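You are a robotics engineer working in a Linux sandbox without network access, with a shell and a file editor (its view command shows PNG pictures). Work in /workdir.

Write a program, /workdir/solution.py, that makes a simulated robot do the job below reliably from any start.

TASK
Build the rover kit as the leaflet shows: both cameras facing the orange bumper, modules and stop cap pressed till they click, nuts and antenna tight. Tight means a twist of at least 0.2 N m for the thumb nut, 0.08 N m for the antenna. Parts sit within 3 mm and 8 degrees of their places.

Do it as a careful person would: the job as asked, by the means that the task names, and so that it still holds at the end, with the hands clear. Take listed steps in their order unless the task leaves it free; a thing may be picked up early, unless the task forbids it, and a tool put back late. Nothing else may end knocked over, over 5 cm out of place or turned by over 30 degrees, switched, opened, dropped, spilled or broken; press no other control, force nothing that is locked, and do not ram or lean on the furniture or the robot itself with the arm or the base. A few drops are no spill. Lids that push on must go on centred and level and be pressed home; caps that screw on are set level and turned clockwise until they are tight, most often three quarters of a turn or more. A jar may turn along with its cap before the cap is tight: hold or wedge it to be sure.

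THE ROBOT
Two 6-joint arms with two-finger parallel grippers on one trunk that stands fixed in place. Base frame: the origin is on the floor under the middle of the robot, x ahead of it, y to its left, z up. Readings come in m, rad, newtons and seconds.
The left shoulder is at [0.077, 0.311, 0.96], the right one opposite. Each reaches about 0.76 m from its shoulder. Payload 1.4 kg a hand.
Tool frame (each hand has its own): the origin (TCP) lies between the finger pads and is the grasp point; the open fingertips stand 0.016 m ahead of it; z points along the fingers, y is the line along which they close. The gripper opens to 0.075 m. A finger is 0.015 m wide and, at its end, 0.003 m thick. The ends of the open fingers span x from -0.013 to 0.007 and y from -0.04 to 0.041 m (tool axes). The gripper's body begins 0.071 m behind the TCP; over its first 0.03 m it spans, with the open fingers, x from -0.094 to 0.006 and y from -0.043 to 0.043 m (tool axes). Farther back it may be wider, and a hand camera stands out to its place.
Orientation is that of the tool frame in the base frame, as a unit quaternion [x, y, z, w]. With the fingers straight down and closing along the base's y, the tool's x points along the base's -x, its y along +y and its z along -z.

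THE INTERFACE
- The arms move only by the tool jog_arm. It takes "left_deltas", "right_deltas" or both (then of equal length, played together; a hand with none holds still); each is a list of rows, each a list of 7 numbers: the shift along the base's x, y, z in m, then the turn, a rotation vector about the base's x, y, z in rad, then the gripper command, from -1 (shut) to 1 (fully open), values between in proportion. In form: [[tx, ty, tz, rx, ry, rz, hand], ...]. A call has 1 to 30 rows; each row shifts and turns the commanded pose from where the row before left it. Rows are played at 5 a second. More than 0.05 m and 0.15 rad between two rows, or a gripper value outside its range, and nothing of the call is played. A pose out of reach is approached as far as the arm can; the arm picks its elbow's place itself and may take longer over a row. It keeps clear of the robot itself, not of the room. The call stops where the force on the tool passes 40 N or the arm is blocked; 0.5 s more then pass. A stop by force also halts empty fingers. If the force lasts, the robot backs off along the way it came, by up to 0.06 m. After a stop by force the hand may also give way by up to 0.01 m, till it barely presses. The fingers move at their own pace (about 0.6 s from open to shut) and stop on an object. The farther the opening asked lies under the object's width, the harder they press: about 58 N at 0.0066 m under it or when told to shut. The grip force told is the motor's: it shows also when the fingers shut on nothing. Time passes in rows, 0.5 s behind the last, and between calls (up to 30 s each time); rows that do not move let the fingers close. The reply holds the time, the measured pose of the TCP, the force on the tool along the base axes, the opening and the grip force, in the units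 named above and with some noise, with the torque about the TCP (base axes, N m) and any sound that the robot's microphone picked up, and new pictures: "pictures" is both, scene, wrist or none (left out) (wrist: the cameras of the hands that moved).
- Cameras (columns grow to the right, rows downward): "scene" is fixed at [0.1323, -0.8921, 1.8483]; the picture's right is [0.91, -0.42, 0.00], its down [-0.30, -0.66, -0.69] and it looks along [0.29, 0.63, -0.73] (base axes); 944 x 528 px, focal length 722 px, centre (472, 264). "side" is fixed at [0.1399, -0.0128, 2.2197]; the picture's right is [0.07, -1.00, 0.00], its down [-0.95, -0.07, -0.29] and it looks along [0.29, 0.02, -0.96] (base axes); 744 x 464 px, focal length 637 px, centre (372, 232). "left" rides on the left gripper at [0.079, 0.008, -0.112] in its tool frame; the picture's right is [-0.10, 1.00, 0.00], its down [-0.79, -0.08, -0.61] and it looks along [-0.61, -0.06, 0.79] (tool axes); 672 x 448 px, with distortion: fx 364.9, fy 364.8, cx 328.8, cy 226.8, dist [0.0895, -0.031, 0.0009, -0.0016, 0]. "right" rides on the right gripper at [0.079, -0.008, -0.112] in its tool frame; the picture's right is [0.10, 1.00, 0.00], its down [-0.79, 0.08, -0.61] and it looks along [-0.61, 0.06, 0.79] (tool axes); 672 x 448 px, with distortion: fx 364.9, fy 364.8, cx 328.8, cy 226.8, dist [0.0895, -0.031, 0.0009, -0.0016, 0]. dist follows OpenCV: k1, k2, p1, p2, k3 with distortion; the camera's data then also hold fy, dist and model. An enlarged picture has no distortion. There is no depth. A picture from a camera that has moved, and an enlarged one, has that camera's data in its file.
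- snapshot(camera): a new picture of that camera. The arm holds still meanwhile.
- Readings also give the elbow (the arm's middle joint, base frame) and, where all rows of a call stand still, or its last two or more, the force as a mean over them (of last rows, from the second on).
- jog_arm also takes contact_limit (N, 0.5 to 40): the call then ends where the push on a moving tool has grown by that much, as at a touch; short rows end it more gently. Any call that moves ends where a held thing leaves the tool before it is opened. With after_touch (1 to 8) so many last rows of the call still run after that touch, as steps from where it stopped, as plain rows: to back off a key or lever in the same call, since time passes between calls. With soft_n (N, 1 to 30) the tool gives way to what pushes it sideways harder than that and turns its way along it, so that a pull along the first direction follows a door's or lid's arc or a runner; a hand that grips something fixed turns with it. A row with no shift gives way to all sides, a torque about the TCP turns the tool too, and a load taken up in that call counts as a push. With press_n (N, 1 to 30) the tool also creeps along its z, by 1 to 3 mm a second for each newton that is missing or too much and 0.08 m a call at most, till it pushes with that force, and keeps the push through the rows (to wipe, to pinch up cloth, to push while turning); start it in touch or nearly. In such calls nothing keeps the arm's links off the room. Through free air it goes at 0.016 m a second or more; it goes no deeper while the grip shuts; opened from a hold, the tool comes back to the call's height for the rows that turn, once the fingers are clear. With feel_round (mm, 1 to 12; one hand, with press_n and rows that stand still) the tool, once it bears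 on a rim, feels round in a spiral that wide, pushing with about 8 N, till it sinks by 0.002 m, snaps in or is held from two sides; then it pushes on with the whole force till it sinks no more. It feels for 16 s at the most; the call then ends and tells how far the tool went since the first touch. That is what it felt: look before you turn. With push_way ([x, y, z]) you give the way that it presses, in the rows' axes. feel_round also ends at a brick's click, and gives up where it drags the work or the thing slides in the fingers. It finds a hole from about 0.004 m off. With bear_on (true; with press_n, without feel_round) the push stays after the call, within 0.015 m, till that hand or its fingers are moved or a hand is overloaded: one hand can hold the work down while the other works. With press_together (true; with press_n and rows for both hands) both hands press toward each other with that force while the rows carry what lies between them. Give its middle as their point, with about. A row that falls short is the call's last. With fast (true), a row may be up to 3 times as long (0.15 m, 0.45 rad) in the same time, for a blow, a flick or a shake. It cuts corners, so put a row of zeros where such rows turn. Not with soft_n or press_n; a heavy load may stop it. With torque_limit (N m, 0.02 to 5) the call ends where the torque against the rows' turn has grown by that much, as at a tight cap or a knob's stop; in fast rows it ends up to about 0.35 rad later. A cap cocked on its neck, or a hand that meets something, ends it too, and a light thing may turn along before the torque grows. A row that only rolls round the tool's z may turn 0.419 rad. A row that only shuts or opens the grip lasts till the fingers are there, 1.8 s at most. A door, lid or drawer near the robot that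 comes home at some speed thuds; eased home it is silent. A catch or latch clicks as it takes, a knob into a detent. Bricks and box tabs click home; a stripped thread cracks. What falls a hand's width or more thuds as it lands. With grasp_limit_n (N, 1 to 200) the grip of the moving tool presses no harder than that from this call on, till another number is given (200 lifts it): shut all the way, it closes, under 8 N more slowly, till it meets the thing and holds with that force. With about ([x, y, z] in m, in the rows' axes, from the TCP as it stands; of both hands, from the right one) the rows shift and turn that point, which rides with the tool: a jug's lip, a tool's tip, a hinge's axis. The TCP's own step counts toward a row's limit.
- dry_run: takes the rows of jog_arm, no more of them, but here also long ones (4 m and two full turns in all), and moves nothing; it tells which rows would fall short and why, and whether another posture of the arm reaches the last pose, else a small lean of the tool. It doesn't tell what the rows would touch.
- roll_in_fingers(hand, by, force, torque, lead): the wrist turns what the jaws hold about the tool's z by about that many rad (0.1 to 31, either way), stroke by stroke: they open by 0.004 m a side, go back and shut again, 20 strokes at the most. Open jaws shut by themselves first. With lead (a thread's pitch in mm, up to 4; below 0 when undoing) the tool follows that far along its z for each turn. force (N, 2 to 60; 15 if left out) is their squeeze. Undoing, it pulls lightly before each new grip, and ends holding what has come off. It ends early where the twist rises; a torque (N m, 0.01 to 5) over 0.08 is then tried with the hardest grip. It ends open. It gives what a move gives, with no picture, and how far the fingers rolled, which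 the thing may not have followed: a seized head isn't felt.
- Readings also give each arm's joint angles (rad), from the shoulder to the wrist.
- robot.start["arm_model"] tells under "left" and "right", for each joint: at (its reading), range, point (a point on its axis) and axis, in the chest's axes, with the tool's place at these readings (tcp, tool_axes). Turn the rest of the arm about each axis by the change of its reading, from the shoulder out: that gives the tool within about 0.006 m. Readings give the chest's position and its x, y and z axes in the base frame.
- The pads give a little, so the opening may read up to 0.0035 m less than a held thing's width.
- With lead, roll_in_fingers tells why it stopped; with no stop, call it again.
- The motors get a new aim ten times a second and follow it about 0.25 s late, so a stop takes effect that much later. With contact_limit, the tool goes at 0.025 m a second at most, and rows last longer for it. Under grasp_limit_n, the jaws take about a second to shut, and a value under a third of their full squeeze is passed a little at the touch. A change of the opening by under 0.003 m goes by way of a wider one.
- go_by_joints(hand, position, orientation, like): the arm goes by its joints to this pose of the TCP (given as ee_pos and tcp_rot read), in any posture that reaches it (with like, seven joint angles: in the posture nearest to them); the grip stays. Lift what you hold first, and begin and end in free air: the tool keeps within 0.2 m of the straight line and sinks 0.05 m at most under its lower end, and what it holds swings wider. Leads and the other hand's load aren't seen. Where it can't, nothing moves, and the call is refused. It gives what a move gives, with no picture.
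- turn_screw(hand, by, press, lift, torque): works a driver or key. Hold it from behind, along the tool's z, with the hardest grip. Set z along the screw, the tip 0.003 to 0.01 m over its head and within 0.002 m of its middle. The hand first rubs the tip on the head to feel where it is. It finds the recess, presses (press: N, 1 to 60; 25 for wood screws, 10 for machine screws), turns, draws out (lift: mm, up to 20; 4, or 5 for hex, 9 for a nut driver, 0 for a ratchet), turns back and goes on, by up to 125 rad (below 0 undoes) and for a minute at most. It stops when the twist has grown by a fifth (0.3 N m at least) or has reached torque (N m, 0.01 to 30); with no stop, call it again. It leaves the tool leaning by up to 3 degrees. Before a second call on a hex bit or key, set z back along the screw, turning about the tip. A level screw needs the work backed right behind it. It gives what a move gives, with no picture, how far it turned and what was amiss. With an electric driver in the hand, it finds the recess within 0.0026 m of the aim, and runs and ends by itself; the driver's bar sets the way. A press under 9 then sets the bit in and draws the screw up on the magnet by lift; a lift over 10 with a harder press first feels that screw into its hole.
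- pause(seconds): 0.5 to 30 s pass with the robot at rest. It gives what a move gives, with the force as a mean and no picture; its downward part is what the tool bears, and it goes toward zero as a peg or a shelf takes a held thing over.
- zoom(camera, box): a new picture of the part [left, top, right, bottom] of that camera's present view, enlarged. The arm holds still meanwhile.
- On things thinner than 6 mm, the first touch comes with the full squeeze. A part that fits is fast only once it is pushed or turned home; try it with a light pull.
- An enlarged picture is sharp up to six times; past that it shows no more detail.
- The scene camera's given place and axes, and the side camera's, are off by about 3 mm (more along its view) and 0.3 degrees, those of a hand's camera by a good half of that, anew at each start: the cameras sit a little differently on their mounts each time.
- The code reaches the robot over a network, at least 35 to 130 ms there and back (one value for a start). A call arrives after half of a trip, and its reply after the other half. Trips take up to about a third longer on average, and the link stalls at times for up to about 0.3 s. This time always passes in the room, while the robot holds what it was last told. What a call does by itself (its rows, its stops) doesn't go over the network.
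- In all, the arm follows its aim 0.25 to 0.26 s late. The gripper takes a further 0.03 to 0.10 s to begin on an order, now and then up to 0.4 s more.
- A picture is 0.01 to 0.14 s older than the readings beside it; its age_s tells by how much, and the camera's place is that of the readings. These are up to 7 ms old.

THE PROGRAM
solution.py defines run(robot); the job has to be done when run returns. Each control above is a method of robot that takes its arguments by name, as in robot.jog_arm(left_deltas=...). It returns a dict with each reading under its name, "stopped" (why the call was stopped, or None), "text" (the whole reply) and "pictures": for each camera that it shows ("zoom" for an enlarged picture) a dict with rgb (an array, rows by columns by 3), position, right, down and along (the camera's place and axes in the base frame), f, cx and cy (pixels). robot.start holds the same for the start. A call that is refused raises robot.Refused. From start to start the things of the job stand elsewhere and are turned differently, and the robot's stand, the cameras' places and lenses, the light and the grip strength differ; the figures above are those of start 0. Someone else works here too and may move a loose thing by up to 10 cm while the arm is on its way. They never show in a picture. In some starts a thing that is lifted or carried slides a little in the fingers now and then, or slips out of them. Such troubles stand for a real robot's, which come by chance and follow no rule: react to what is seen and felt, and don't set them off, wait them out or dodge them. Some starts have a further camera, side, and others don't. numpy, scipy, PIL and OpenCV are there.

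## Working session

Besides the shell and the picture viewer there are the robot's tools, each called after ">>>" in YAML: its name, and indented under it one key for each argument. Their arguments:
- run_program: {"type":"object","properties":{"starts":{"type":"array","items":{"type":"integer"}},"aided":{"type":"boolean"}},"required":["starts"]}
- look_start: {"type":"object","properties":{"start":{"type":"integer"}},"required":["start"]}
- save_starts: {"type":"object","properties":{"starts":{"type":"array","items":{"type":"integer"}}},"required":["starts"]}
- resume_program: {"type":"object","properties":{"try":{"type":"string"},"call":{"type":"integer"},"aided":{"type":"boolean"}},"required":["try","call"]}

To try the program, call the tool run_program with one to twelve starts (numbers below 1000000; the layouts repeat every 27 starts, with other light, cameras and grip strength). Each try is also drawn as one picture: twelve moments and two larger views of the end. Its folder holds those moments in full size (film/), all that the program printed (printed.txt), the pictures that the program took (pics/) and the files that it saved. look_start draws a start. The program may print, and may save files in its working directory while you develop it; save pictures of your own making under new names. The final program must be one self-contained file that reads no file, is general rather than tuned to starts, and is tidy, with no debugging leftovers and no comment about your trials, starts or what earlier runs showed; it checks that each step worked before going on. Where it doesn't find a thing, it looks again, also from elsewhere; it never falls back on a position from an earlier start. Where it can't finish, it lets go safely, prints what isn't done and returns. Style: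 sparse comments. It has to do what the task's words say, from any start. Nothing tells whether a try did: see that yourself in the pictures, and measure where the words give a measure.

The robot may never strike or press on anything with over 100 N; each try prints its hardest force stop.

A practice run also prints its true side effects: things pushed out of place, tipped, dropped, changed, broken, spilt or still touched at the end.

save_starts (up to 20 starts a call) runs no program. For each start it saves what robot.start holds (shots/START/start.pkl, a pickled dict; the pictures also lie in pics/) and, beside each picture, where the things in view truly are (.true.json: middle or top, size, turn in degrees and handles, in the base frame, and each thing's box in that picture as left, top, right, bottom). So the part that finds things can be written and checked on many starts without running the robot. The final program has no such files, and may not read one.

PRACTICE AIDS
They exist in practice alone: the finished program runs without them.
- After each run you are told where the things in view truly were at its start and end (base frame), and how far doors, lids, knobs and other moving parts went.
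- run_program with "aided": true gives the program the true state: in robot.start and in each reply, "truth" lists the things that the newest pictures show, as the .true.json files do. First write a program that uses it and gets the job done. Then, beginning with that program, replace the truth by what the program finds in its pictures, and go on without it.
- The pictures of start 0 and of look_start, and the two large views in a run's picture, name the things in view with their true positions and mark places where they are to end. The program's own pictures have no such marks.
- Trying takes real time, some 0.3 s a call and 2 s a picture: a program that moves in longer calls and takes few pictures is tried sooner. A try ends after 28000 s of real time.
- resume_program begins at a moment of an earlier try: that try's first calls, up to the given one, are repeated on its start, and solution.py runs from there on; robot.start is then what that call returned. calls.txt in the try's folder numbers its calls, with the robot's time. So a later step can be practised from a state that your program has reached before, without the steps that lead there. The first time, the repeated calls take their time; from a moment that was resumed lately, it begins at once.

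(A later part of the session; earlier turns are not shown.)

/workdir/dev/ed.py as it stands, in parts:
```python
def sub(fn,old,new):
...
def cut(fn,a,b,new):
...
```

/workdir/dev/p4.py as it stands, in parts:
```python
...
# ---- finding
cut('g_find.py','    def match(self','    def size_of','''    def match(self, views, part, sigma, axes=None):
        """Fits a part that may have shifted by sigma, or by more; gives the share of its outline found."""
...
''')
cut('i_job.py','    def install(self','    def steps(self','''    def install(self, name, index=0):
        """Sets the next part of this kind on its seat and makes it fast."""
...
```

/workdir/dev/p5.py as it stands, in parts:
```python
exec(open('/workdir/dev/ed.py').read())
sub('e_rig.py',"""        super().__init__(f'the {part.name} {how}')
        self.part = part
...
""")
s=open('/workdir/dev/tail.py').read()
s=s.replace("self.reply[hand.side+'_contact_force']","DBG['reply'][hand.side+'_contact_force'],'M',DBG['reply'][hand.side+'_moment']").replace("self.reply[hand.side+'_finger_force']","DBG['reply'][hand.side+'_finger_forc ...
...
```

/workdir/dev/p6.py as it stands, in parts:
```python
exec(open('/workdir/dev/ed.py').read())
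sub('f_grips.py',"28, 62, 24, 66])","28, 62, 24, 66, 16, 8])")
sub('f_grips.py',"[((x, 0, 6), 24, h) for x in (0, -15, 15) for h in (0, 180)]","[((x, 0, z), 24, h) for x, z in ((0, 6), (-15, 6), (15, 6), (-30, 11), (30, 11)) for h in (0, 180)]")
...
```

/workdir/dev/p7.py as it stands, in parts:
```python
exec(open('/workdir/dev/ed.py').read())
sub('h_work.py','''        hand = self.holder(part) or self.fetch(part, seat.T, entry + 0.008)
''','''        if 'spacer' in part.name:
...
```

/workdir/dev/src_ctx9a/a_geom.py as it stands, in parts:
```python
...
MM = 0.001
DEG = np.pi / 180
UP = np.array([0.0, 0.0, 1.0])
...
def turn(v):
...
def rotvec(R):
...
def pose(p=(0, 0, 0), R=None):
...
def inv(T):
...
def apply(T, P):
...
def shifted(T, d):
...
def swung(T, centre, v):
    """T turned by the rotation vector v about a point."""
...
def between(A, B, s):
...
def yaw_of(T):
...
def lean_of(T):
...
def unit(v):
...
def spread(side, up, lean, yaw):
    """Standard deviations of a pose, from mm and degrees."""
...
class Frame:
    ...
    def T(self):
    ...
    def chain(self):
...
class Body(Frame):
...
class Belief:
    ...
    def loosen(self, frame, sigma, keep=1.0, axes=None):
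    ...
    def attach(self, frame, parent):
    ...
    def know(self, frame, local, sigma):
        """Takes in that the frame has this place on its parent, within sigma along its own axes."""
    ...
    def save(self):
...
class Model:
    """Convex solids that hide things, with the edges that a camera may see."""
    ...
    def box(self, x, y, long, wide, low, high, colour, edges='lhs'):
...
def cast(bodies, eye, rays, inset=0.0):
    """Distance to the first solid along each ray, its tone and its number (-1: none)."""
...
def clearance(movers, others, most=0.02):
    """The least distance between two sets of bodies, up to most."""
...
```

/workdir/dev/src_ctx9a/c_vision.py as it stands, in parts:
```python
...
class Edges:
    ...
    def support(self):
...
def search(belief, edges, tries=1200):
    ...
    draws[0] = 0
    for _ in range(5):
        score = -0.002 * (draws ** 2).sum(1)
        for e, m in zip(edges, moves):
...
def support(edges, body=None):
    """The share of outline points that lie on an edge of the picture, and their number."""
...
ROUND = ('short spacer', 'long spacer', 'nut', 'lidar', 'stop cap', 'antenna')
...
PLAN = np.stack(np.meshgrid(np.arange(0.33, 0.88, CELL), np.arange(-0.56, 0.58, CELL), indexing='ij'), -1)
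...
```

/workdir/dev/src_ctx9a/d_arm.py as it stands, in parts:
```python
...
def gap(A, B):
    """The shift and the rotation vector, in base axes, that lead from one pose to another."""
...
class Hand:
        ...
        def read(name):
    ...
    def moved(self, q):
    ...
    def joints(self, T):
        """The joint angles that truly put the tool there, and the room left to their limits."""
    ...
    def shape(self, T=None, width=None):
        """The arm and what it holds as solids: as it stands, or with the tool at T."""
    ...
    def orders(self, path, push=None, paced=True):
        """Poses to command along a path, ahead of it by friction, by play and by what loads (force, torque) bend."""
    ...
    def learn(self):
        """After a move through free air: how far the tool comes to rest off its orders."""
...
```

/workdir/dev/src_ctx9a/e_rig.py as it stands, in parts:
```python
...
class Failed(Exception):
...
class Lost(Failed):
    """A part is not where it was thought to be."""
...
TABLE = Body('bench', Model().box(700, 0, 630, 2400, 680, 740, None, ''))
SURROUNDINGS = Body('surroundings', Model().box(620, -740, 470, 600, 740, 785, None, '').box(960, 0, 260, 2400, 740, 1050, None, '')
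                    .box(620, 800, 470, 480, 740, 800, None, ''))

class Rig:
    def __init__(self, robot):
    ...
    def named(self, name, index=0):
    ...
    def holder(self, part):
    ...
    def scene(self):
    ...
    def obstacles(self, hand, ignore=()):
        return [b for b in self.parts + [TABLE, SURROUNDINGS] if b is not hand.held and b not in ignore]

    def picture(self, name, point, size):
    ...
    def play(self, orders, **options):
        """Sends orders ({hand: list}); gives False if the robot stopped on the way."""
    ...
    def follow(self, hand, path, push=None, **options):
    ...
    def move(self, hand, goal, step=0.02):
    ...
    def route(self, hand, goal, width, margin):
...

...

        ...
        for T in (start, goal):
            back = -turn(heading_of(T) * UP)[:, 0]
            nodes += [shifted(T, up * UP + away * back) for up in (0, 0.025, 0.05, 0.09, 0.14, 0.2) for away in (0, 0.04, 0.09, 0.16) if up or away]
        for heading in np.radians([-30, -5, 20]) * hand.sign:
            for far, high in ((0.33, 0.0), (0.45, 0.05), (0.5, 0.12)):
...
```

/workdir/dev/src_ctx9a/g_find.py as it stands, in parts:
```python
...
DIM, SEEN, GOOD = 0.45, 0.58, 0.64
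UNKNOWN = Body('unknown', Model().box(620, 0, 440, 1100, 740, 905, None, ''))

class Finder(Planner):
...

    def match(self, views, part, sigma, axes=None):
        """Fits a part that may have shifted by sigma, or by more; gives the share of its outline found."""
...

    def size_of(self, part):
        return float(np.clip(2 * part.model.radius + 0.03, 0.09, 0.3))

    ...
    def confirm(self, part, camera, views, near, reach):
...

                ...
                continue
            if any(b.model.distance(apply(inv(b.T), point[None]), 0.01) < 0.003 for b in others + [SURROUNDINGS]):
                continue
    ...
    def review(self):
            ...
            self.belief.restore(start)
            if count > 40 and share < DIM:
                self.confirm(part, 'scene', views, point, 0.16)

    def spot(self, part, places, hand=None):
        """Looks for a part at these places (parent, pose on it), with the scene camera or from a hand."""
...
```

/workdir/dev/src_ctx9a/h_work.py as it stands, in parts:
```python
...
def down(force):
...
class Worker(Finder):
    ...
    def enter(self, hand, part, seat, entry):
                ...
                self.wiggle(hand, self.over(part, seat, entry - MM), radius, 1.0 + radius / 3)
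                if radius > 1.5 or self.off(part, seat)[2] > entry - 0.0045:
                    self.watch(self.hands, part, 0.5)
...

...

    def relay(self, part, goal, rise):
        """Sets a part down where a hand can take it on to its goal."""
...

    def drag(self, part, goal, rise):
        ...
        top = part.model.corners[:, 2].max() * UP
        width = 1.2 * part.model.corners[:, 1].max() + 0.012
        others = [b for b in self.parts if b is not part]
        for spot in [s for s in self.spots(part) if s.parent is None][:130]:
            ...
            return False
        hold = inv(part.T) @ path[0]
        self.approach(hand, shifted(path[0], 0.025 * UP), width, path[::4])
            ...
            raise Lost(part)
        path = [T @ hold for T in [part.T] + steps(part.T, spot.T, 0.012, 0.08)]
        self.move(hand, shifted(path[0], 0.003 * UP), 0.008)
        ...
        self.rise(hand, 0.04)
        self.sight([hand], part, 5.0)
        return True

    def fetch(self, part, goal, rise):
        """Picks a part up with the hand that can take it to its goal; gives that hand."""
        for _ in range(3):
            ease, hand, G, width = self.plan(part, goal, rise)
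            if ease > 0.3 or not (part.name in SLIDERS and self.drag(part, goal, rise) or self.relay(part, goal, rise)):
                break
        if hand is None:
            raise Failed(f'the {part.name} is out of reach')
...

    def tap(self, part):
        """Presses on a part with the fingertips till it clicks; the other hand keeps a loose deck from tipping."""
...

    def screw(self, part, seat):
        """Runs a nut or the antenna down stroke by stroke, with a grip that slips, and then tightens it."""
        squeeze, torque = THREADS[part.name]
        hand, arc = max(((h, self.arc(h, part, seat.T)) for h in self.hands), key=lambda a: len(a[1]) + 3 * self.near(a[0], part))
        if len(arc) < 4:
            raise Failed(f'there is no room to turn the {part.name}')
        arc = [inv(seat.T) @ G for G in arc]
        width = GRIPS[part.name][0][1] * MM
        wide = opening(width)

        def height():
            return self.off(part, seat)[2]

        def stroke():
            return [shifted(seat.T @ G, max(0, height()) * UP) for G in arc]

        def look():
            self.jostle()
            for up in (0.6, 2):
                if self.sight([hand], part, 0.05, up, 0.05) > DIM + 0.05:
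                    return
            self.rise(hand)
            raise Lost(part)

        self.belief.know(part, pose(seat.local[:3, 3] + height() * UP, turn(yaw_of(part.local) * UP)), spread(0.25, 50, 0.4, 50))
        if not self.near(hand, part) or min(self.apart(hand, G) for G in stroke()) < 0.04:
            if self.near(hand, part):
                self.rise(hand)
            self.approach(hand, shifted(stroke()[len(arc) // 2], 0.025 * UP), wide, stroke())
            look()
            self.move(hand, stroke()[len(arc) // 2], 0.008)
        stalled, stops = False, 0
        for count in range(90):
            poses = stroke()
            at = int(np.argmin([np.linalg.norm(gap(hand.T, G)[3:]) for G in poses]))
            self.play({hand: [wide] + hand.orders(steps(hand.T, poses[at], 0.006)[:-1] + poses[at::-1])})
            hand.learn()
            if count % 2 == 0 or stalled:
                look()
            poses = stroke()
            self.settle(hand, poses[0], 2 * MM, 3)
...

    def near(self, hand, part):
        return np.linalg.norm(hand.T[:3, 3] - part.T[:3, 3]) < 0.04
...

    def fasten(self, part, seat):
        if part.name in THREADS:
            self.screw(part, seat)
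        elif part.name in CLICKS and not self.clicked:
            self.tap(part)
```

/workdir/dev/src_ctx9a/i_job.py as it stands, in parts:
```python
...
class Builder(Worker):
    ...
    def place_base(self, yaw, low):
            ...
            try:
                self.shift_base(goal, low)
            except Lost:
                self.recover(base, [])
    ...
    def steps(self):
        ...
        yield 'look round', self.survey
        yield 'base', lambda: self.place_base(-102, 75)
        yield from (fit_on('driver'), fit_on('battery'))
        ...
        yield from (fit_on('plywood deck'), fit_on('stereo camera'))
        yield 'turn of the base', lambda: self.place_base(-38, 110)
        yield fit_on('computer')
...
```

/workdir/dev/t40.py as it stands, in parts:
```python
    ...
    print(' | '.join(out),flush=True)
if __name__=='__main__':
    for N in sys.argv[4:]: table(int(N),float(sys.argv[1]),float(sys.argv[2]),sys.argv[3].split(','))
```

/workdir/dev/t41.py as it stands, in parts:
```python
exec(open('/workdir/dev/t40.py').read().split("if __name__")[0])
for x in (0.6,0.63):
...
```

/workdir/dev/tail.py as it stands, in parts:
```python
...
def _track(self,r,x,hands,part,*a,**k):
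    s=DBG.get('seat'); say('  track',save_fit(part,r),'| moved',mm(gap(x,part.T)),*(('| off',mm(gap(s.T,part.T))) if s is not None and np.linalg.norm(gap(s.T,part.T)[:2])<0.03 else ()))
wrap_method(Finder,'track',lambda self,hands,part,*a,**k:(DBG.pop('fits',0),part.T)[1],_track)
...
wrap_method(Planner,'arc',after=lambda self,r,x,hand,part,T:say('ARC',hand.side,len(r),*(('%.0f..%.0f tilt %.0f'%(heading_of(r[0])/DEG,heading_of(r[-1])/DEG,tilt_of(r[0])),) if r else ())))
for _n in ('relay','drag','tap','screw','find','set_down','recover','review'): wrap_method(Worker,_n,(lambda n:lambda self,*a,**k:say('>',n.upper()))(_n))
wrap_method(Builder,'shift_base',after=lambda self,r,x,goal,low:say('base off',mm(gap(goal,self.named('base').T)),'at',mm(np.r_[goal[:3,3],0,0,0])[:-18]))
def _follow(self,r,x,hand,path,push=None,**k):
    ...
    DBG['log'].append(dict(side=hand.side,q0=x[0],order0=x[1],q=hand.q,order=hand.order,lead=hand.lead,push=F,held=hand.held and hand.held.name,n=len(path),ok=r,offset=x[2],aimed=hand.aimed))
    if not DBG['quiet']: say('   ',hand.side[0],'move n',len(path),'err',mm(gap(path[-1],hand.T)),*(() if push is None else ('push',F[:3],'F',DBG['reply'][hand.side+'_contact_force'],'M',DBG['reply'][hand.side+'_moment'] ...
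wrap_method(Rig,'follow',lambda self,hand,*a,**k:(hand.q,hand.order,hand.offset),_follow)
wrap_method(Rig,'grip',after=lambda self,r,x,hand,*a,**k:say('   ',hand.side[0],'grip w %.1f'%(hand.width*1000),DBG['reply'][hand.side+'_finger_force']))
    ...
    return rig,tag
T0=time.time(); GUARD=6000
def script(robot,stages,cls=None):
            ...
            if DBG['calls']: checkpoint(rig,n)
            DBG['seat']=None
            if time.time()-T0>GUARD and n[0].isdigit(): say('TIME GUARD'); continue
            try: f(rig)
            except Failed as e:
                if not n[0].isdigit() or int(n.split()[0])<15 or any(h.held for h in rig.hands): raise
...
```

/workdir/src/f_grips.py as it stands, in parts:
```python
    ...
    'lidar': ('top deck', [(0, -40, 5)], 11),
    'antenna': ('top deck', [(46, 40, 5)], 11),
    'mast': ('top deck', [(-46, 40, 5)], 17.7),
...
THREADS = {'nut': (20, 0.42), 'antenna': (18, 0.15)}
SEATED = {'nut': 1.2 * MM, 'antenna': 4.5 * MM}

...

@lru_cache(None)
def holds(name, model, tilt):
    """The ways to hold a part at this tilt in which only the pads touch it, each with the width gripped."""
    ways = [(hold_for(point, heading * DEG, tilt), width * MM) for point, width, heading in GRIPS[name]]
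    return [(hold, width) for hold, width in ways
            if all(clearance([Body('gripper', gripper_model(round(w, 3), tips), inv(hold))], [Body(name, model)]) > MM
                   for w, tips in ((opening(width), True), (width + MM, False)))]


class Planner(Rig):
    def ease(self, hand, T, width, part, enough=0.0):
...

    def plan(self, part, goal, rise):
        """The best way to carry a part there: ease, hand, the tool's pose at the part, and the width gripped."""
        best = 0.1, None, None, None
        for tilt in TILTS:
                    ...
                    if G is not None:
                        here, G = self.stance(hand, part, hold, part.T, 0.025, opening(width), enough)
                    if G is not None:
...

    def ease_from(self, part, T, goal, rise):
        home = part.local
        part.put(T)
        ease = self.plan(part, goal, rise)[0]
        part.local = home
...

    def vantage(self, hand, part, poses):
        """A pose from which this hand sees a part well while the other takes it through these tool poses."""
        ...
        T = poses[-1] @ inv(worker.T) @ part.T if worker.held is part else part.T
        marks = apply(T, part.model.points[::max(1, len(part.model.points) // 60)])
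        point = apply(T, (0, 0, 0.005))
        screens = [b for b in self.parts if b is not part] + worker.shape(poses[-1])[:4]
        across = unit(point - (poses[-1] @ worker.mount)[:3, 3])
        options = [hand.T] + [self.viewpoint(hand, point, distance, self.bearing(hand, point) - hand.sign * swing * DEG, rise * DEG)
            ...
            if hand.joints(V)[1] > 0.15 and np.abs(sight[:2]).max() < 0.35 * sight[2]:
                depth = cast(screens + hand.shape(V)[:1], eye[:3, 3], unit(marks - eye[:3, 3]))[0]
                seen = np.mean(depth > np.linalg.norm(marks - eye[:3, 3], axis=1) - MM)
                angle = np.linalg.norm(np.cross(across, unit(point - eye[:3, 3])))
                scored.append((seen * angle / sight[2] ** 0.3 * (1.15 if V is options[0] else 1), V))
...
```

```bash
cd /workdir; cat > /tmp/e3.py <<'EOF'
exec(open('/workdir/dev/ed.py').read())
# surroundings
cut('e_rig.py',"SURROUNDINGS = Body(","class Rig:",'''

@lru_cache(None)
def surroundings(right=-440, left=560):
    """Where other things lie: behind the kit, and beyond these bounds (mm) on its two sides."""
    model = Model().box(620, right - 300, 470, 600, 740, 785, None, '').box(620, left + 240, 470, 480, 740, 800, None, '')
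    return Body('surroundings', model.box(960, 0, 260, 2400, 740, 1050, None, ''))


''')
sub('e_rig.py',"""        return [b for b in self.parts + [TABLE, SURROUNDINGS] if b is not hand.held and b not in ignore]
""","""        ys = [round(b.local[1, 3] / MM, -1) for b in self.parts if b.parent is None]
        fixed = [TABLE, surroundings(min(-440, min(ys) - 50), max(560, max(ys) + 90))]
        return [b for b in self.parts + fixed if b is not hand.held and b not in ignore]
""")
sub('g_find.py',"for b in others + [SURROUNDINGS]):","for b in others + [surroundings()] * (near is None)):")
# seats
sub('f_grips.py',"""    'antenna': ('top deck', [(46, 40, 5)], 11),""","""    'antenna': ('top deck', [(46, 40, 8.8)], 7.2),""")
sub('f_grips.py',"""SEATED = {'nut': 1.2 * MM, 'antenna': 4.5 * MM}""","""SEATED = {'nut': 0.8 * MM, 'antenna': 0.6 * MM}""")
# visibility
sub('f_grips.py',"""    def vantage(self, hand, part, poses):""",'''    def visible(self, part, T, eye, arms=()):
        """The share of a part at T that shows from a point."""
        marks = apply(T, part.model.points[::max(1, len(part.model.points) // 60)]) - eye
        depth = cast([b for b in self.parts if b is not part] + list(arms), eye, unit(marks))[0]
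        return np.mean(depth > np.linalg.norm(marks, axis=1) - MM)

    def vantage(self, hand, part, poses):''')
sub('f_grips.py',"""        marks = apply(T, part.model.points[::max(1, len(part.model.points) // 60)])
        point = apply(T, (0, 0, 0.005))
        screens = [b for b in self.parts if b is not part] + worker.shape(poses[-1])[:4]
""","""        point, screens = apply(T, (0, 0, 0.005)), worker.shape(poses[-1])[:4]
""")
sub('f_grips.py',"""                depth = cast(screens + hand.shape(V)[:1], eye[:3, 3], unit(marks - eye[:3, 3]))[0]
                seen = np.mean(depth > np.linalg.norm(marks - eye[:3, 3], axis=1) - MM)
""","""                seen = self.visible(part, T, eye[:3, 3], screens + hand.shape(V)[:1])
""")
# matching
cut('g_find.py',"    def match(self, views","    def size_of",'''    def loose_deck(self, part):
        """The mounted plywood deck, if work on this part may tip it."""
        deck = self.named('plywood deck')
        return deck if part.name in (deck.name, 'stereo camera') and deck.parent is self.named('base') else None

    def leaps(self, part):
        """Sudden shifts to reckon with, as frames and their new places: the deck tips, a held part slides."""
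        deck, leaps = self.loose_deck(part), []
        if deck:
            level = pose(np.array(SEATS[deck.name][1][0]) * MM)
            leaps += [(deck, swung(level, apply(level, HINGE), (a * DEG, 0, 0))) for a in (0, 3.5, 7)]
        if self.holder(part):
            leaps += [(part, shifted(part.local, 0.008 * np.array([np.cos(a), 0, np.sin(a)]))) for a in np.arange(6) * np.pi / 3]
        return leaps

    def match(self, views, part, sigma, axes=None):
        """Fits a part that may have shifted by sigma, or by more; gives the share of its outline found."""
        start, deck = self.belief.save(), self.loose_deck(part)
        best = -1, 0, 0, start
        trials = [(1, None), (3, None), *((2, leap) for leap in self.leaps(part)), (8, None), (1, None)]
        for i, (wider, leap) in enumerate(trials):
            self.belief.restore(best[3] if i == len(trials) - 1 else start)
            if leap:
                leap[0].local = leap[1]
            self.belief.loosen(part, wider * sigma, axes=axes)
            self.belief.loosen(self.named('base'), (wider - 1) * spread(0.4, 0, 0, 0.3))
            if deck:
                self.belief.loosen(deck, np.r_[0, 0, 0, 0.6 * wider * DEG, 0, 0], axes=deck.T @ pose(HINGE))
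            for hand in self.hands:
                self.belief.loosen(hand.tool, (wider - 1) * spread(0.5, 0.5, 0.1, 0.1))
            edges = fit(self.belief, views, self.parts, self.scene())
            share, whole = support(edges, part)[0], support(edges)[0]
            twins = [b for b in self.parts if b.name == part.name and np.linalg.norm(gap(b.T, part.T)[:3]) < 0.01]
            if (share + whole) / 2 > best[0] + 0.04 and len(twins) == 1:
                best = (share + whole) / 2, min(share, whole + 0.25), whole, self.belief.save()
            if best[1] > 0.68 and best[2] > (0.7 if deck else GOOD):
                break
        self.belief.restore(best[3] if best[1] > DIM else start)
        return best[1]

''')
sub('g_find.py',"UNKNOWN = Body(","# The plywood deck tips about its two front spacers when the stereo camera is pushed on.\nHINGE = np.array([0, -31, 0]) * MM\nUNKNOWN = Body(")
sub('g_find.py',"""            if count > 40 and share < DIM:
                self.confirm(part, 'scene', views, point, 0.16)
""","""            if count > 40 and share < DIM:
                if part.name != 'base' or self.track(['scene'], part, point, 0.3, spread(2, 0, 0, 1.5)) < SEEN:
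                    self.confirm(part, 'scene', views, point, 0.16)
""")
# work
sub('h_work.py',"if radius > 1.5 or self.off(part, seat)[2] > entry - 0.0045:","if radius > 1.5 or self.off(part, seat)[2] > entry - 0.0045 or self.loose_deck(part):")
sub('h_work.py',"""        width = 1.2 * part.model.corners[:, 1].max() + 0.012
""","""        width = np.ptp(part.model.solids[-1].corners[:, 1]) * (0.5 if part.name in ROUND else 0.85)
""")
sub('h_work.py',"""        self.sight([hand], part, 5.0)
        return True
""","""        if self.sight([hand], part, 5.0) < DIM:
            raise Lost(part)
        return True
""")
cut('h_work.py',"    def tap(self, part):","    def screw(",'''    def steady(self, hand, deck, others=()):
        """The easiest way to set the fingertips on the rear of the plywood deck."""
        points = (-40.5, 44, 16.7), (40.5, 44, 16.7), (-58, 45, 4.7), (58, 45, 4.7)
        return self.touch(hand, [(apply(deck.T, np.array(p) * MM), [deck.T]) for p in points], deck, 0.008, others)

    def level(self, deck):
        """Presses the rear of the plywood deck down if it has tipped."""
        for force in (5, 7, 9):
            if lean_of(deck.local) < 1.5 * DEG:
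                break
            ease, path, hand = max(((*self.steady(h, deck), h) for h in self.hands), key=lambda s: s[0])
            if path is None:
                raise Failed('the rear of the plywood deck is out of reach')
            self.approach(hand, shifted(path[0], 0.022 * UP), 0.008, path)
            self.lean_on(hand, path[0], force)
            self.relax(hand)
            self.rise(hand, 0.035)
            self.jostle()
            self.sight([hand], deck, 0.2)

    def tap(self, part):
        """Presses on a part with the fingertips till it clicks; the other hand keeps a loose deck from tipping."""
        top = apply(part.T, part.model.corners[:, 2].max() * UP)
        hand = max(self.hands, key=lambda h: self.touch(h, [(top, [part.T])], part, 0.008)[0] + 0.3 * (np.linalg.norm(h.T[:3, 3] - top) < 0.08))
        path = self.touch(hand, [(top, [part.T])], part, 0.008)[1]
        if path is None:
            raise Failed(f'the top of the {part.name} is out of reach')
        G, other, deck, hold = path[0], self.other(hand), self.loose_deck(part), None
        self.approach(hand, shifted(G, 0.022 * UP), 0.008, [G])
        with suppress(NoWay):
            path = deck and self.steady(other, deck, hand.shape() + hand.shape(G) + hand.shape(shifted(G, 0.03 * UP)))[1]
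            if path:
                self.travel(other, shifted(path[0], 0.022 * UP), 0.008)
                self.lean_on(other, path[0], 6)
                hold = other
        self.lean_on(hand, G, 2)
        for force in (4, 6, 8, 10, 12, 15):
            if self.clicked or deck and force > 8 or not self.follow(hand, [G] * 3, down(force)):
                break
        for h in [hand, hold] if hold else [hand]:
            self.relax(h)
            self.rise(h)
        self.jostle()
        self.sight([hand], part, 0.5, 1, 0.5)

''')
cut('h_work.py',"    def screw(self","    def near(",'''    def screw(self, part, seat):
        """Runs a nut or the antenna down stroke by stroke, with a grip that slips, and then tightens it."""
        squeeze, torque = THREADS[part.name]
        width = GRIPS[part.name][0][1] * MM
        wide = opening(width)

        def height():
            return self.off(part, seat)[2]

        def axis():
            return shifted(seat.T, max(0, height()) * UP)

        def stroke():
            return [axis() @ G for G in arc]

        def swing(to):
            poses = stroke()
            at = int(np.argmin([np.linalg.norm(gap(hand.T, G)[3:]) for G in poses]))
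            way = poses[at:to + 1] if at < to else poses[to:at + 1][::-1]
            if self.play({hand: [wide] + hand.orders(steps(hand.T, poses[at], 0.006)[:-1] + way)}):
                hand.learn()

        def look():
            self.jostle()
            for up in (0.6, 2):
                if self.sight([hand], part, 0.05, up, 0.05) > DIM + 0.05:
                    return
            self.rise(hand)
            raise Lost(part)

        self.belief.know(part, pose(seat.local[:3, 3] + height() * UP, turn(yaw_of(part.local) * UP)), spread(0.25, 50, 0.4, 50))
        hand, arc = max(((h, self.arc(h, part, axis())) for h in self.hands), key=lambda a: len(a[1]) + 2 * self.near(a[0], part))
        if len(arc) < 3:
            raise Failed(f'there is no room to turn the {part.name}')
        lookout = int(np.argmax([self.visible(part, seat.T, (G @ hand.mount)[:3, 3]) - 0.012 * i - 0.05 * (i > 0) for i, G in enumerate(arc)]))
        arc = [inv(axis()) @ G for G in arc]
        if not self.near(hand, part) or min(self.apart(hand, G) for G in stroke()) < 0.04:
            if self.near(hand, part):
                self.rise(hand)
            self.approach(hand, shifted(stroke()[len(arc) // 2], 0.025 * UP), wide, stroke())
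            look()
            self.move(hand, stroke()[len(arc) // 2], 0.008)
        stalled, stops = False, 0
        for count in range(150):
            looking = count % max(2, 20 // len(arc)) == 0 or stalled
            if looking:
                swing(lookout)
                look()
            if lookout or not looking:
                swing(0)
            poses = stroke()
            self.settle(hand, poses[0], 2 * MM, 3)
            if stalled or height() < 0.2 * MM:
                self.grip(hand, 0, 2.5 * squeeze)
                start, firm = hand.T, abs(hand.width - width) < 0.004
                slow = [G for A, B in zip(poses, poses[1:8]) for G in steps(A, B, 0.01, 0.036)]
                stalled = not self.follow(hand, slow, down(0), torque_limit=torque) and 'torque' in self.stop
                tight = stalled and firm and height() < SEATED[part.name] and (not stops or abs(gap(start, hand.T)[5]) < 22 * DEG)
                stops = stops + 1 if tight else 0
                if stops == 2:
                    break
            else:
                stalled = not self.play({hand: [0.0] + hand.orders(poses[1:], down(0.5))}, grasp_limit_n=squeeze, torque_limit=0.4 * torque)
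        self.grip(hand, wide)
        self.rise(hand)
        if stops < 2:
            raise Failed(f'the {part.name} does not get tight')

''')
cut('h_work.py',"    def fasten(self","",'''    def fasten(self, part, seat):
        deck = self.loose_deck(part)
        if part.name in THREADS:
            self.screw(part, seat)
        elif part.name in CLICKS and not self.clicked:
            if deck:
                self.level(deck)
            self.tap(part)
        if deck:
            self.level(deck)
''')
# job
sub('i_job.py',"""        for _ in range(3):
            goals =""","""        for _ in range(5):
            goals =""")
sub('i_job.py',"""                self.shift_base(goal, low)
""","""                self.shift_base(between(base.T, goal, 1 / np.ceil(abs(d[5]) + 0.001)), low)
""")
sub('i_job.py',"self.place_base(-102, 75)","self.place_base(-115, 75)")
sub('i_job.py',"self.place_base(-38, 110)","self.place_base(-28, 110)")
EOF
python3 /tmp/e3.py; python3 - <<'EOF'
s=open('/workdir/dev/tail.py').read()
s=s.replace("GUARD=6000","GUARD=20000")
s=s.replace("for _n in ('relay','drag','tap',","for _n in ('relay','drag','tap','level',")
s=s.replace("'w %.1f'%(hand.width*1000))\nwrap_method(Rig,'follow'","'w %.1f e %.0f'%(hand.width*1000,hand.q[2]/DEG))\n    DBG.setdefault('elbow',[]).append((hand.q[2]/DEG,hand.side[0],sys._getframe(2).f_code.co_name+'/'+sys._getframe(3).f_code.co_name))\nwrap_method(Rig,'follow'")
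s=s.replace("            DBG['seat']=None\n","            DBG['seat']=None; DBG['elbow']=[]\n")
s=s.replace("            try: f(rig)\n","            try: f(rig); DBG['elbow'] and say('ELBOW %.0f %s %s'%min(DBG['elbow']))\n")
s=s.replace("""*(('| off',mm(gap(s.T,part.T)))""","""*(('deck %.1f'%(rotvec(self.loose_deck(part).local[:3,:3])[0]/DEG),) if self.loose_deck(part) else ()),*(('| off',mm(gap(s.T,part.T)))""")
open('/workdir/dev/tail.py','w').write(s)
EOF
grep -n "ELBOW\|elbow\|loose_deck" dev/tail.py | cut -c1-120; time dev/mockall.sh 10 14; grep -E "====|PLAN|ARC|>|ELBOW|FAIL|CRASH|reach|base off|way" /tmp/mock_10.txt | grep -v "checkpoint\|>>" | cut -c1-100 | awk '/====/{printf "\n"}{sub(/^[0-9]+\/[0-9]+ +/,""); printf "%s ; ",$0}'; tail -3 /tmp/mock_10.txt | cut -c1-200
```

```text
48:    s=DBG.get('seat'); say('  track',save_fit(part,r),'| moved',mm(gap(x,part.T)),*(('deck %.1f'%(rotvec(self.loose_d
73:    DBG.setdefault('elbow',[]).append((hand.q[2]/DEG,hand.side[0],sys._getframe(2).f_code.co_name+'/'+sys._getframe(3
120:            DBG['seat']=None; DBG['elbow']=[]
122:            try: f(rig); DBG['elbow'] and say('ELBOW %.0f %s %s'%min(DBG['elbow']))

==== 1 base ; base off -0.0 -0.0 0.0 0.0 0.0 0.0 at 611.0 40.0 ; ELBOW -29 r move/shift_base ; 
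==== 2 driver ; PLAN driver 1.00 left tilt 44 head -3 0.2s ; ELBOW -38 l move/rise ; 
==== 3 battery ; PLAN battery 1.00 left tilt 44 head -29 0.2s ; ELBOW -7 l move/rise ; 
==== 4 short spacer ; PLAN short spacer 0.71 right tilt 66 head 28 0.8s ; ELBOW -34 r move/align ; 
==== 5 short spacer ; PLAN short spacer 0.82 left tilt 44 head -20 1.2s ; ELBOW -28 l move/align ; 
==== 6 short spacer ; PLAN short spacer 0.81 left tilt 44 head -25 0.7s ; ELBOW -28 l move/align ; 
==== 7 plywood deck ; PLAN plywood deck 0.37 left tilt 52 head -7 0.5s ; > LEVEL ; ELBOW -19 l move/align ; 
==== 8 stereo camera ; PLAN stereo camera 0.10 2.0s ; > RELAY ; > SET_DOWN ; PLAN stereo camera 0.45 right tilt 44 head 100 1.3s ; > LEVEL ; ELBOW -49 r move/rise ; 
==== 9 turn of the base ; base off -0.0 0.0 0.0 0.0 0.0 -0.0 at 611.0 40.0 ; base off -0.8 1.4 0.0 0.0 0.0 0.6 at 611.0 40.0 ; ELBOW -16 l move/shift_base ; 
==== 10 computer ; PLAN computer 0.10 1.2s ; > DRAG ; PLAN computer 1.00 left tilt 44 head -51 0.1s ; ELBOW -38 l move/drag ; 
==== 11 long spacer ; PLAN long spacer 0.85 left tilt 44 head -29 0.4s ; ELBOW -47 l move/align ; 
==== 12 long spacer ; PLAN long spacer 0.83 right tilt 58 head 26 0.6s ; ELBOW -38 r move/align ; 
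==== 13 long spacer ; PLAN long spacer 0.83 left tilt 44 head -37 1.4s ; ELBOW -6 l move/align ; 
==== 14 top deck ; PLAN top deck 0.73 right tilt 52 head -9 1.4s ; no clear way for the arm ; no clear way for the arm ; no clear way for the arm ; no clear way for the arm ; no clear way for the arm ; no clear way for the arm ; FAILED the top deck could not be fitted ; 414/418 wall {'jog_arm': 0, 'pause': 0, 'zoom': 0} cpu 227
                                                                                                                                                                                                        
sim 418.5000000000002 calls 297 pics 117 cpu 230.63095545768738
real	3m51.807s
user	6m40.226s
sys	0m3.630s
```

```bash
cd /workdir; awk '/==== 14/,0' /tmp/mock_10.txt | head -20 | cut -c1-150; cat > dev/ms.sh <<'EOF'
#!/bin/bash
for s in "$@"; do echo "######## $s"; grep -E "====|PLAN|ARC|> |ELBOW|FAIL|CRASH|Error|reach|REACH|way|not " /tmp/mock_$s.txt | grep -v "checkpoint\|>>" | cut -c1-100 | sed -E 's/^[0-9]+\/[0-9]+ +//; s/ [0-9.]+s$//; s/PLAN [a-z ]+ ([01])/\1/; s/==== ([0-9]+) (...).*/| \1\2/; s/ELBOW (-?[0-9]+) .*\/(.*)/e\1(\2)/; s/left/l/; s/right/r/; s/ tilt / t/; s/ head / h/' | tr '\n' ' '; echo; done
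EOF
chmod +x dev/ms.sh; dev/ms.sh 14
```

```text
395/380 ==== 14 top deck
395/380 PLAN top deck 0.73 right tilt 52 head -9 1.4s
401/388     r grip w 28.0 0
403/391     route right 0.018 None 3.1s
403/391     route right 0.01 None 3.4s
403/391     route right 0.005 None 3.6s
404/394     route right 0.018 None 3.0s
404/394     route right 0.01 None 3.3s
404/394     route right 0.005 None 3.6s
no clear way for the arm
405/396     route right 0.018 None 3.0s
405/396     route right 0.01 None 3.3s
405/396     route right 0.005 None 3.6s
406/398     route right 0.018 None 3.1s
406/398     route right 0.01 None 3.5s
406/398     route right 0.005 None 3.5s
no clear way for the arm
407/401     route right 0.018 None 2.6s
407/401     route right 0.01 None 3.2s
407/401     route right 0.005 None 3.5s
######## 14
| 1bas e-39(shift_base) | 2dri 1.00 l t44 h-33 e-50(rise) | 3bat 1.00 l t44 h13 e-14(rise) | 4sho 0.71 r t66 h16 e-45(align) | 5sho 0.82 l t44 h-14 e-36(align) | 6sho 0.81 l t44 h-20 e-46(align) | 7ply 0.37 l t52 h-5 > LEVEL e-27(align) | 8ste 0.10 > RELAY > SET_DOWN 0.48 r t40 h98 > LEVEL e-56(rise) | 9tur e-15(shift_base) | 10com 0.10 > DRAG 1.00 l t44 h-53 e-39(rise) | 11lon 0.82 l t48 h-25 e-47(align) | 12lon 0.80 r t58 h16 e-50(align) | 13lon 0.83 l t44 h-34 e-12(align) | 14top 0.96 r t48 h-18 e-38(rise) | 15nut 0.10 > RELAY > SET_DOWN 0.96 l t48 h-25 > SCREW ARC l 11 22..-58 t56 ARC r 0 e-47(rise) | 16nut 0.85 r t58 h-6 > SCREW ARC l 1 5..5 t68 ARC r 7 57..9 t68 e-44(align) | 17nut 1.00 r t44 h-8 > SCREW ARC l 18 42..-94 t64 ARC r 15 92..-20 t64 e-47(rise) | 18sto 0.64 r t55 h8 e-58(rise) | 19lid 1.00 r t44 h-6 e-49(rise) | 20ant 0.88 l t55 h-37 > SCREW ARC l 6 -17..-57 t64 ARC r 0 e-49(align) | 21mas 1.00 l t44 h-86 e-45(rise) ==== finish ==== end 
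```

```bash
cd /workdir; export OMP_NUM_THREADS=1; cat > dev/t42.py <<'EOF'
exec(open('/workdir/dev/t40.py').read().split("if __name__")[0])
np.set_printoptions(precision=1,suppress=True,linewidth=200)
def setup(N,upto,y1=-115,y2=-28):
    rig=world(N); base=rig.named('base'); base.local=goal_for(rig,y1)
    for it in ORDER:
        if it is None: base.local=goal_for(rig,y2); continue
        name,i=it; seat,entry=rig.seat(name,i); part=next(b for b in rig.parts if b.name==name and base not in b.chain())
        if it==upto: return rig,part,seat,entry
        part.parent,part.local=seat.parent,seat.local
def put(hand,T,w=None):
    hand.moved(hand.joints(T)[0]); hand.play=0; hand.moved(hand.q)
    if w is not None: hand.width=w; hand.tool.model=gripper_model(round(w,3))
if __name__=='__main__':
    rig,part,seat,entry=setup(10,('top deck',0))
    ease,hand,G,w=rig.plan(part,seat.T,entry+0.008); put(hand,G,w); rig.belief.attach(part,hand.tool); hand.held=part; put(hand,shifted(G,0.028*UP)); put(rig.left,rig.rest(rig.left))
    H=rig.stance(hand,part,part.local,seat.T,entry+0.008,w+3*MM,-9)[1]
    goal=shifted(H,(entry+0.02)*UP)
    for z in (0,0.02,0.04,0.065,0.09): print(z,hand.joints(shifted(H,z*UP))[0]/DEG,hand.joints(shifted(H,z*UP))[1],rig.room(hand,shifted(H,z*UP)))
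    for up in (0,0.025,0.05,0.09,0.14,0.2):
        A=shifted(hand.T,up*UP); print(up,hand.joints(A)[0]/DEG,' '.join('%.2f/%.0f'%(hand.joints(T)[1],rig.room(hand,T)*1000) for T in [between(A,goal,s) for s in np.linspace(0,1,11)]))
    print(rig.route(hand,goal,w,0.018))
EOF
python3 dev/t42.py
```

```text
0 [ 23.4  49.8 -27.9  22.6  29.5 -26.2] 0.7424724482129224 -0.001700000000000053
0.02 [ 23.4  49.1 -31.3  26.7  29.5 -26.2] 0.6835935573916432 0.0011000000000000564
0.04 [ 23.4  48.9 -35.4  31.   29.5 -26.2] 0.6118987847177425 0.02
0.065 [ 23.4  49.3 -41.9  37.1  29.5 -26.2] 0.49803698958441234 0.02
0.09 [ 23.4  51.2 -51.   44.3  29.5 -26.2] 0.3393007404244016 0.02
0 [ 15.6  52.5  -8.4  -3.9 -19.2  15.8] 1.08/6 1.12/-3 1.14/-2 1.14/-3 1.13/-11 1.10/-8 1.05/-2 0.98/-3 0.89/-1 0.77/7 0.62/20
0.025 [ 15.6  49.6  -9.4  -0.  -19.2  15.8] 1.07/-4 1.10/-3 1.12/0 1.12/-4 1.10/-3 1.08/-8 1.03/-2 0.97/-3 0.88/-2 0.77/9 0.62/20
0.05 [ 15.6  47.2 -11.1   4.1 -19.2  15.8] 1.04/3 1.07/12 1.09/16 1.09/1 1.08/-2 1.05/-2 1.01/-2 0.95/-1 0.87/3 0.76/12 0.62/20
0.09 [ 15.6  44.  -15.   11.2 -19.2  15.8] 0.97/20 1.01/20 1.03/20 1.04/6 1.03/-2 1.01/-2 0.97/2 0.92/6 0.84/11 0.75/16 0.62/20
0.14 [ 15.6  41.6 -22.5  21.  -19.2  15.8] 0.84/20 0.89/20 0.93/20 0.95/20 0.95/20 0.94/20 0.92/20 0.87/20 0.81/20 0.73/20 0.62/20
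0.2 [ 15.6  42.  -36.8  35.  -19.2  15.8] 0.59/20 0.69/20 0.76/20 0.80/20 0.83/20 0.84/20 0.84/20 0.81/20 0.77/20 0.71/20 0.62/20
None
```

```bash
cd /workdir; cat > /tmp/e4.py <<'EOF'
exec(open('/workdir/dev/ed.py').read())
sub('e_rig.py',"""            back = -turn(heading_of(T) * UP)[:, 0]
            nodes += [shifted(T, up * UP + away * back) for up in (0, 0.025, 0.05, 0.09, 0.14, 0.2) for away in (0, 0.04, 0.09, 0.16) if up or away]
""","""            offsets = [(-back, 0, up) for up in (0, 0.025, 0.05, 0.09, 0.14, 0.2) for back in (0, 0.04, 0.09, 0.16) if up or back]
            offsets += [(ahead, side, up) for up in (0.01, 0.1) for ahead, side in ((0, -0.03), (0, 0.03), (0.03, 0))]
            nodes += [shifted(T, turn(heading_of(T) * UP) @ d) for d in offsets]
""")
sub('f_grips.py','''    def plan(self, part, goal, rise):
        """The best way to carry a part there: ease, hand, the tool's pose at the part, and the width gripped."""
        best = 0.1, None, None, None''','''    def plan(self, part, goal, rise, least=0.1):
        """The best way to carry a part there: ease, hand, the tool's pose at the part, and the width gripped."""
        best = least, None, None, None''')
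sub('f_grips.py',"part.T, 0.025, opening(width), enough)","part.T, 0.055, opening(width), enough)")
sub('f_grips.py',"""    def ease_from(self, part, T, goal, rise):
        home = part.local
        part.put(T)
        ease = self.plan(part, goal, rise)[0]""","""    def ease_from(self, part, T, goal, rise, least):
        home = part.local
        part.put(T)
        ease = self.plan(part, goal, rise, least)[0]""")
cut('h_work.py',"    def relay(self","        hold = inv(part.T) @ path[0]",'''    def detour(self, part, goal, rise, least, lead_in):
        """A free place from which a part is easier to take to its goal, and the way there that lead_in gives."""
        best = least + 0.15, None, None
        for spot in self.spots(part)[:130]:
            onward = self.ease_from(part, spot.T, goal, rise, best[0])
            if onward > best[0] + 0.05:
                ease, *way = lead_in(spot)
                if ease > least + 0.1 and ease + 0.3 > best[0] + 0.05:
                    best = min(onward, ease + 0.3), spot, way
            if best[0] > 0.7:
                break
        return best[1:]

    def relay(self, part, goal, rise, least):
        """Sets a part down where a hand can take it on to its goal."""
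        if self.plan(part, part.T, 0.02)[0] < least + 0.1:
            return False
        spot, way = self.detour(part, goal, rise, least, lambda spot: self.plan(part, spot.T, 0.02))
        if spot:
            self.pick(way[0], part, *way[1:])
            self.set_down(way[0], part, spot)
        return bool(spot)

    def drag(self, part, goal, rise, least):
        """Slides a flat part over the bench under two fingertips, to where it can be picked up."""
        hand = self.left if part.T[1, 3] > 0 else self.right
        top = apply(part.T, part.model.corners[:, 2].max() * UP)
        width = np.ptp(part.model.solids[-1].corners[:, 1]) * (0.5 if part.name in ROUND else 0.85)
        others = [b for b in self.parts if b is not part]

        def slide(spot):
            return [part.T] + steps(part.T, spot.T, 0.012, 0.08)

        def lead_in(spot):
            if spot.parent or clearance([Body('', part.model, T) for T in slide(spot)[3:]], others, 0.01) < 0.006:
                return 0, None
            return self.touch(hand, [(top, slide(spot))], part, width)

        spot, way = self.detour(part, goal, rise, least, lead_in)
        if not spot:
            return False
        path = way[0]
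''')
sub('h_work.py',"path = [T @ hold for T in [part.T] + steps(part.T, spot.T, 0.012, 0.08)]","path = [T @ hold for T in slide(spot)]")
sub('h_work.py',"""            if ease > 0.3 or not (part.name in SLIDERS and self.drag(part, goal, rise) or self.relay(part, goal, rise)):
                break
""","""            slides = part.name in SLIDERS and ease < 0.3
            if ease > 0.55 or not (slides and self.drag(part, goal, rise, ease) or self.relay(part, goal, rise, ease)):
                break
""")
sub('h_work.py',"""        for _ in range(3):
            ease, hand, G, width = self.plan(part, goal, rise)
            slides = part.name in SLIDERS and ease < 0.3
            if ease > 0.55 or""","""        for moves in range(4):
            ease, hand, G, width = self.plan(part, goal, rise)
            slides = part.name in SLIDERS and ease < 0.3
            if ease > (0.3 if moves else 0.55) or moves == 3 or""")
sub('h_work.py',"""        deck = self.loose_deck(part)
        if part.name in THREADS:""","""        deck = part is not self.loose_deck(part) and self.loose_deck(part)
        if part.name in THREADS:""")
EOF
python3 /tmp/e4.py; grep -n "def fetch" -A14 src/h_work.py; (time dev/mockall.sh 10 14 4 5 11 9 12 8 > /dev/null) 2>&1 | grep real
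```

```text
225:    def fetch(self, part, goal, rise):
226-        """Picks a part up with the hand that can take it to its goal; gives that hand."""
227-        for moves in range(4):
228-            ease, hand, G, width = self.plan(part, goal, rise)
229-            slides = part.name in SLIDERS and ease < 0.3
230-            if ease > (0.3 if moves else 0.55) or moves == 3 or not (slides and self.drag(part, goal, rise, ease) or self.relay(part, goal, rise, ease)):
231-                break
232-        if hand is None:
233-            raise Failed(f'the {part.name} is out of reach')
234-        self.pick(hand, part, G, width)
235-        return hand
236-
237-    def lean_on(self, hand, G, force):
238-        self.move(hand, shifted(G, 0.003 * UP), 0.008)
239-        self.follow(hand, [G] * 4, np.outer((0, 0.3, 0.7, 1), down(force)))
Still running in the background as job /tmp/bash_jobs.1000/59ae566bf8db (pid 8438).
```

```bash
cd /workdir; grep -B7 -A8 "slipped out" runs/023_start4/printed.txt runs/019_start1/printed.txt -h | cut -c1-220
```

```text
82/123 PLAN battery 1.00 left tilt 44 head -12 0.1s
85/133   track v[85] x1 all 0.69 base 0.47/97 batte 0.77/120 | moved 0.7 0.3 -0.0 -0.0 -0.0 0.3
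86/136     l move n 3 err -0.6 1.1 0.2 -0.1 0.2 0.2 w 75.0
87/137     l move n 3 err -0.4 -0.4 -0.1 0.1 0.3 -0.3 w 75.0
88/138     l grip w 69.2 52.5
89/140     l move n 4 err 1.4 -0.8 0.2 -0.1 -0.4 -0.3 w 69.2
90/144    >> jog_arm [] stopped in row 7 (left hand): the held thing left the tool; the commanded pose is now the measured one
the battery slipped out
91/145 > RECOVER
93/155 > REVIEW
100/156   confirm battery scene True at 479 289 740 yaw -78 | v98:0.59/170 v99:0.29/169 v100:0.30/144
101/156   track v[101] x2 all 0.70 batte 0.69/170 | moved -0.9 3.4 4.4 2.6 1.2 0.1
101/156   spot battery None True
101/156 PLAN battery 1.00 left tilt 43 head 12 0.1s
104/168   track v[104] x4 all 0.70 rack 0.31/31 batte 0.66/120 | moved 1.5 -3.3 -4.1 -0.8 -0.4 0.8
105/172     l move n 3 err -1.0 0.3 -0.2 0.2 0.4 0.2 w 74.9
--
365/612 PLAN nut 0.10 0.9s
365/612 > RELAY
367/622   track v[367] x1 nut 0.77/66 | moved -0.0 -0.2 -0.0 -0.0 0.0 0.0
368/624     r move n 3 err -1.5 0.9 0.4 0.0 0.0 0.1 w 39.7
369/624     r move n 1 err -0.7 -0.8 0.5 0.1 0.1 0.1 w 39.7
370/626     r move n 3 err -0.1 0.5 0.1 0.0 0.1 0.0 w 39.7
371/627     r grip w 23.2 52.5
the nut slipped out
372/628 > FIND
374/628   confirm nut scene True at 563 -335 740 yaw -90 | v374:0.83/59
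374/628 PLAN nut 0.10 0.9s
374/628 > RELAY
375/631    >> jog_arm [] stopped in row 1 (right hand): the held thing left the tool; the commanded pose is now the measured one
the arm was stopped
375/631 PLAN nut 0.10 0.8s
375/631 > RELAY
```

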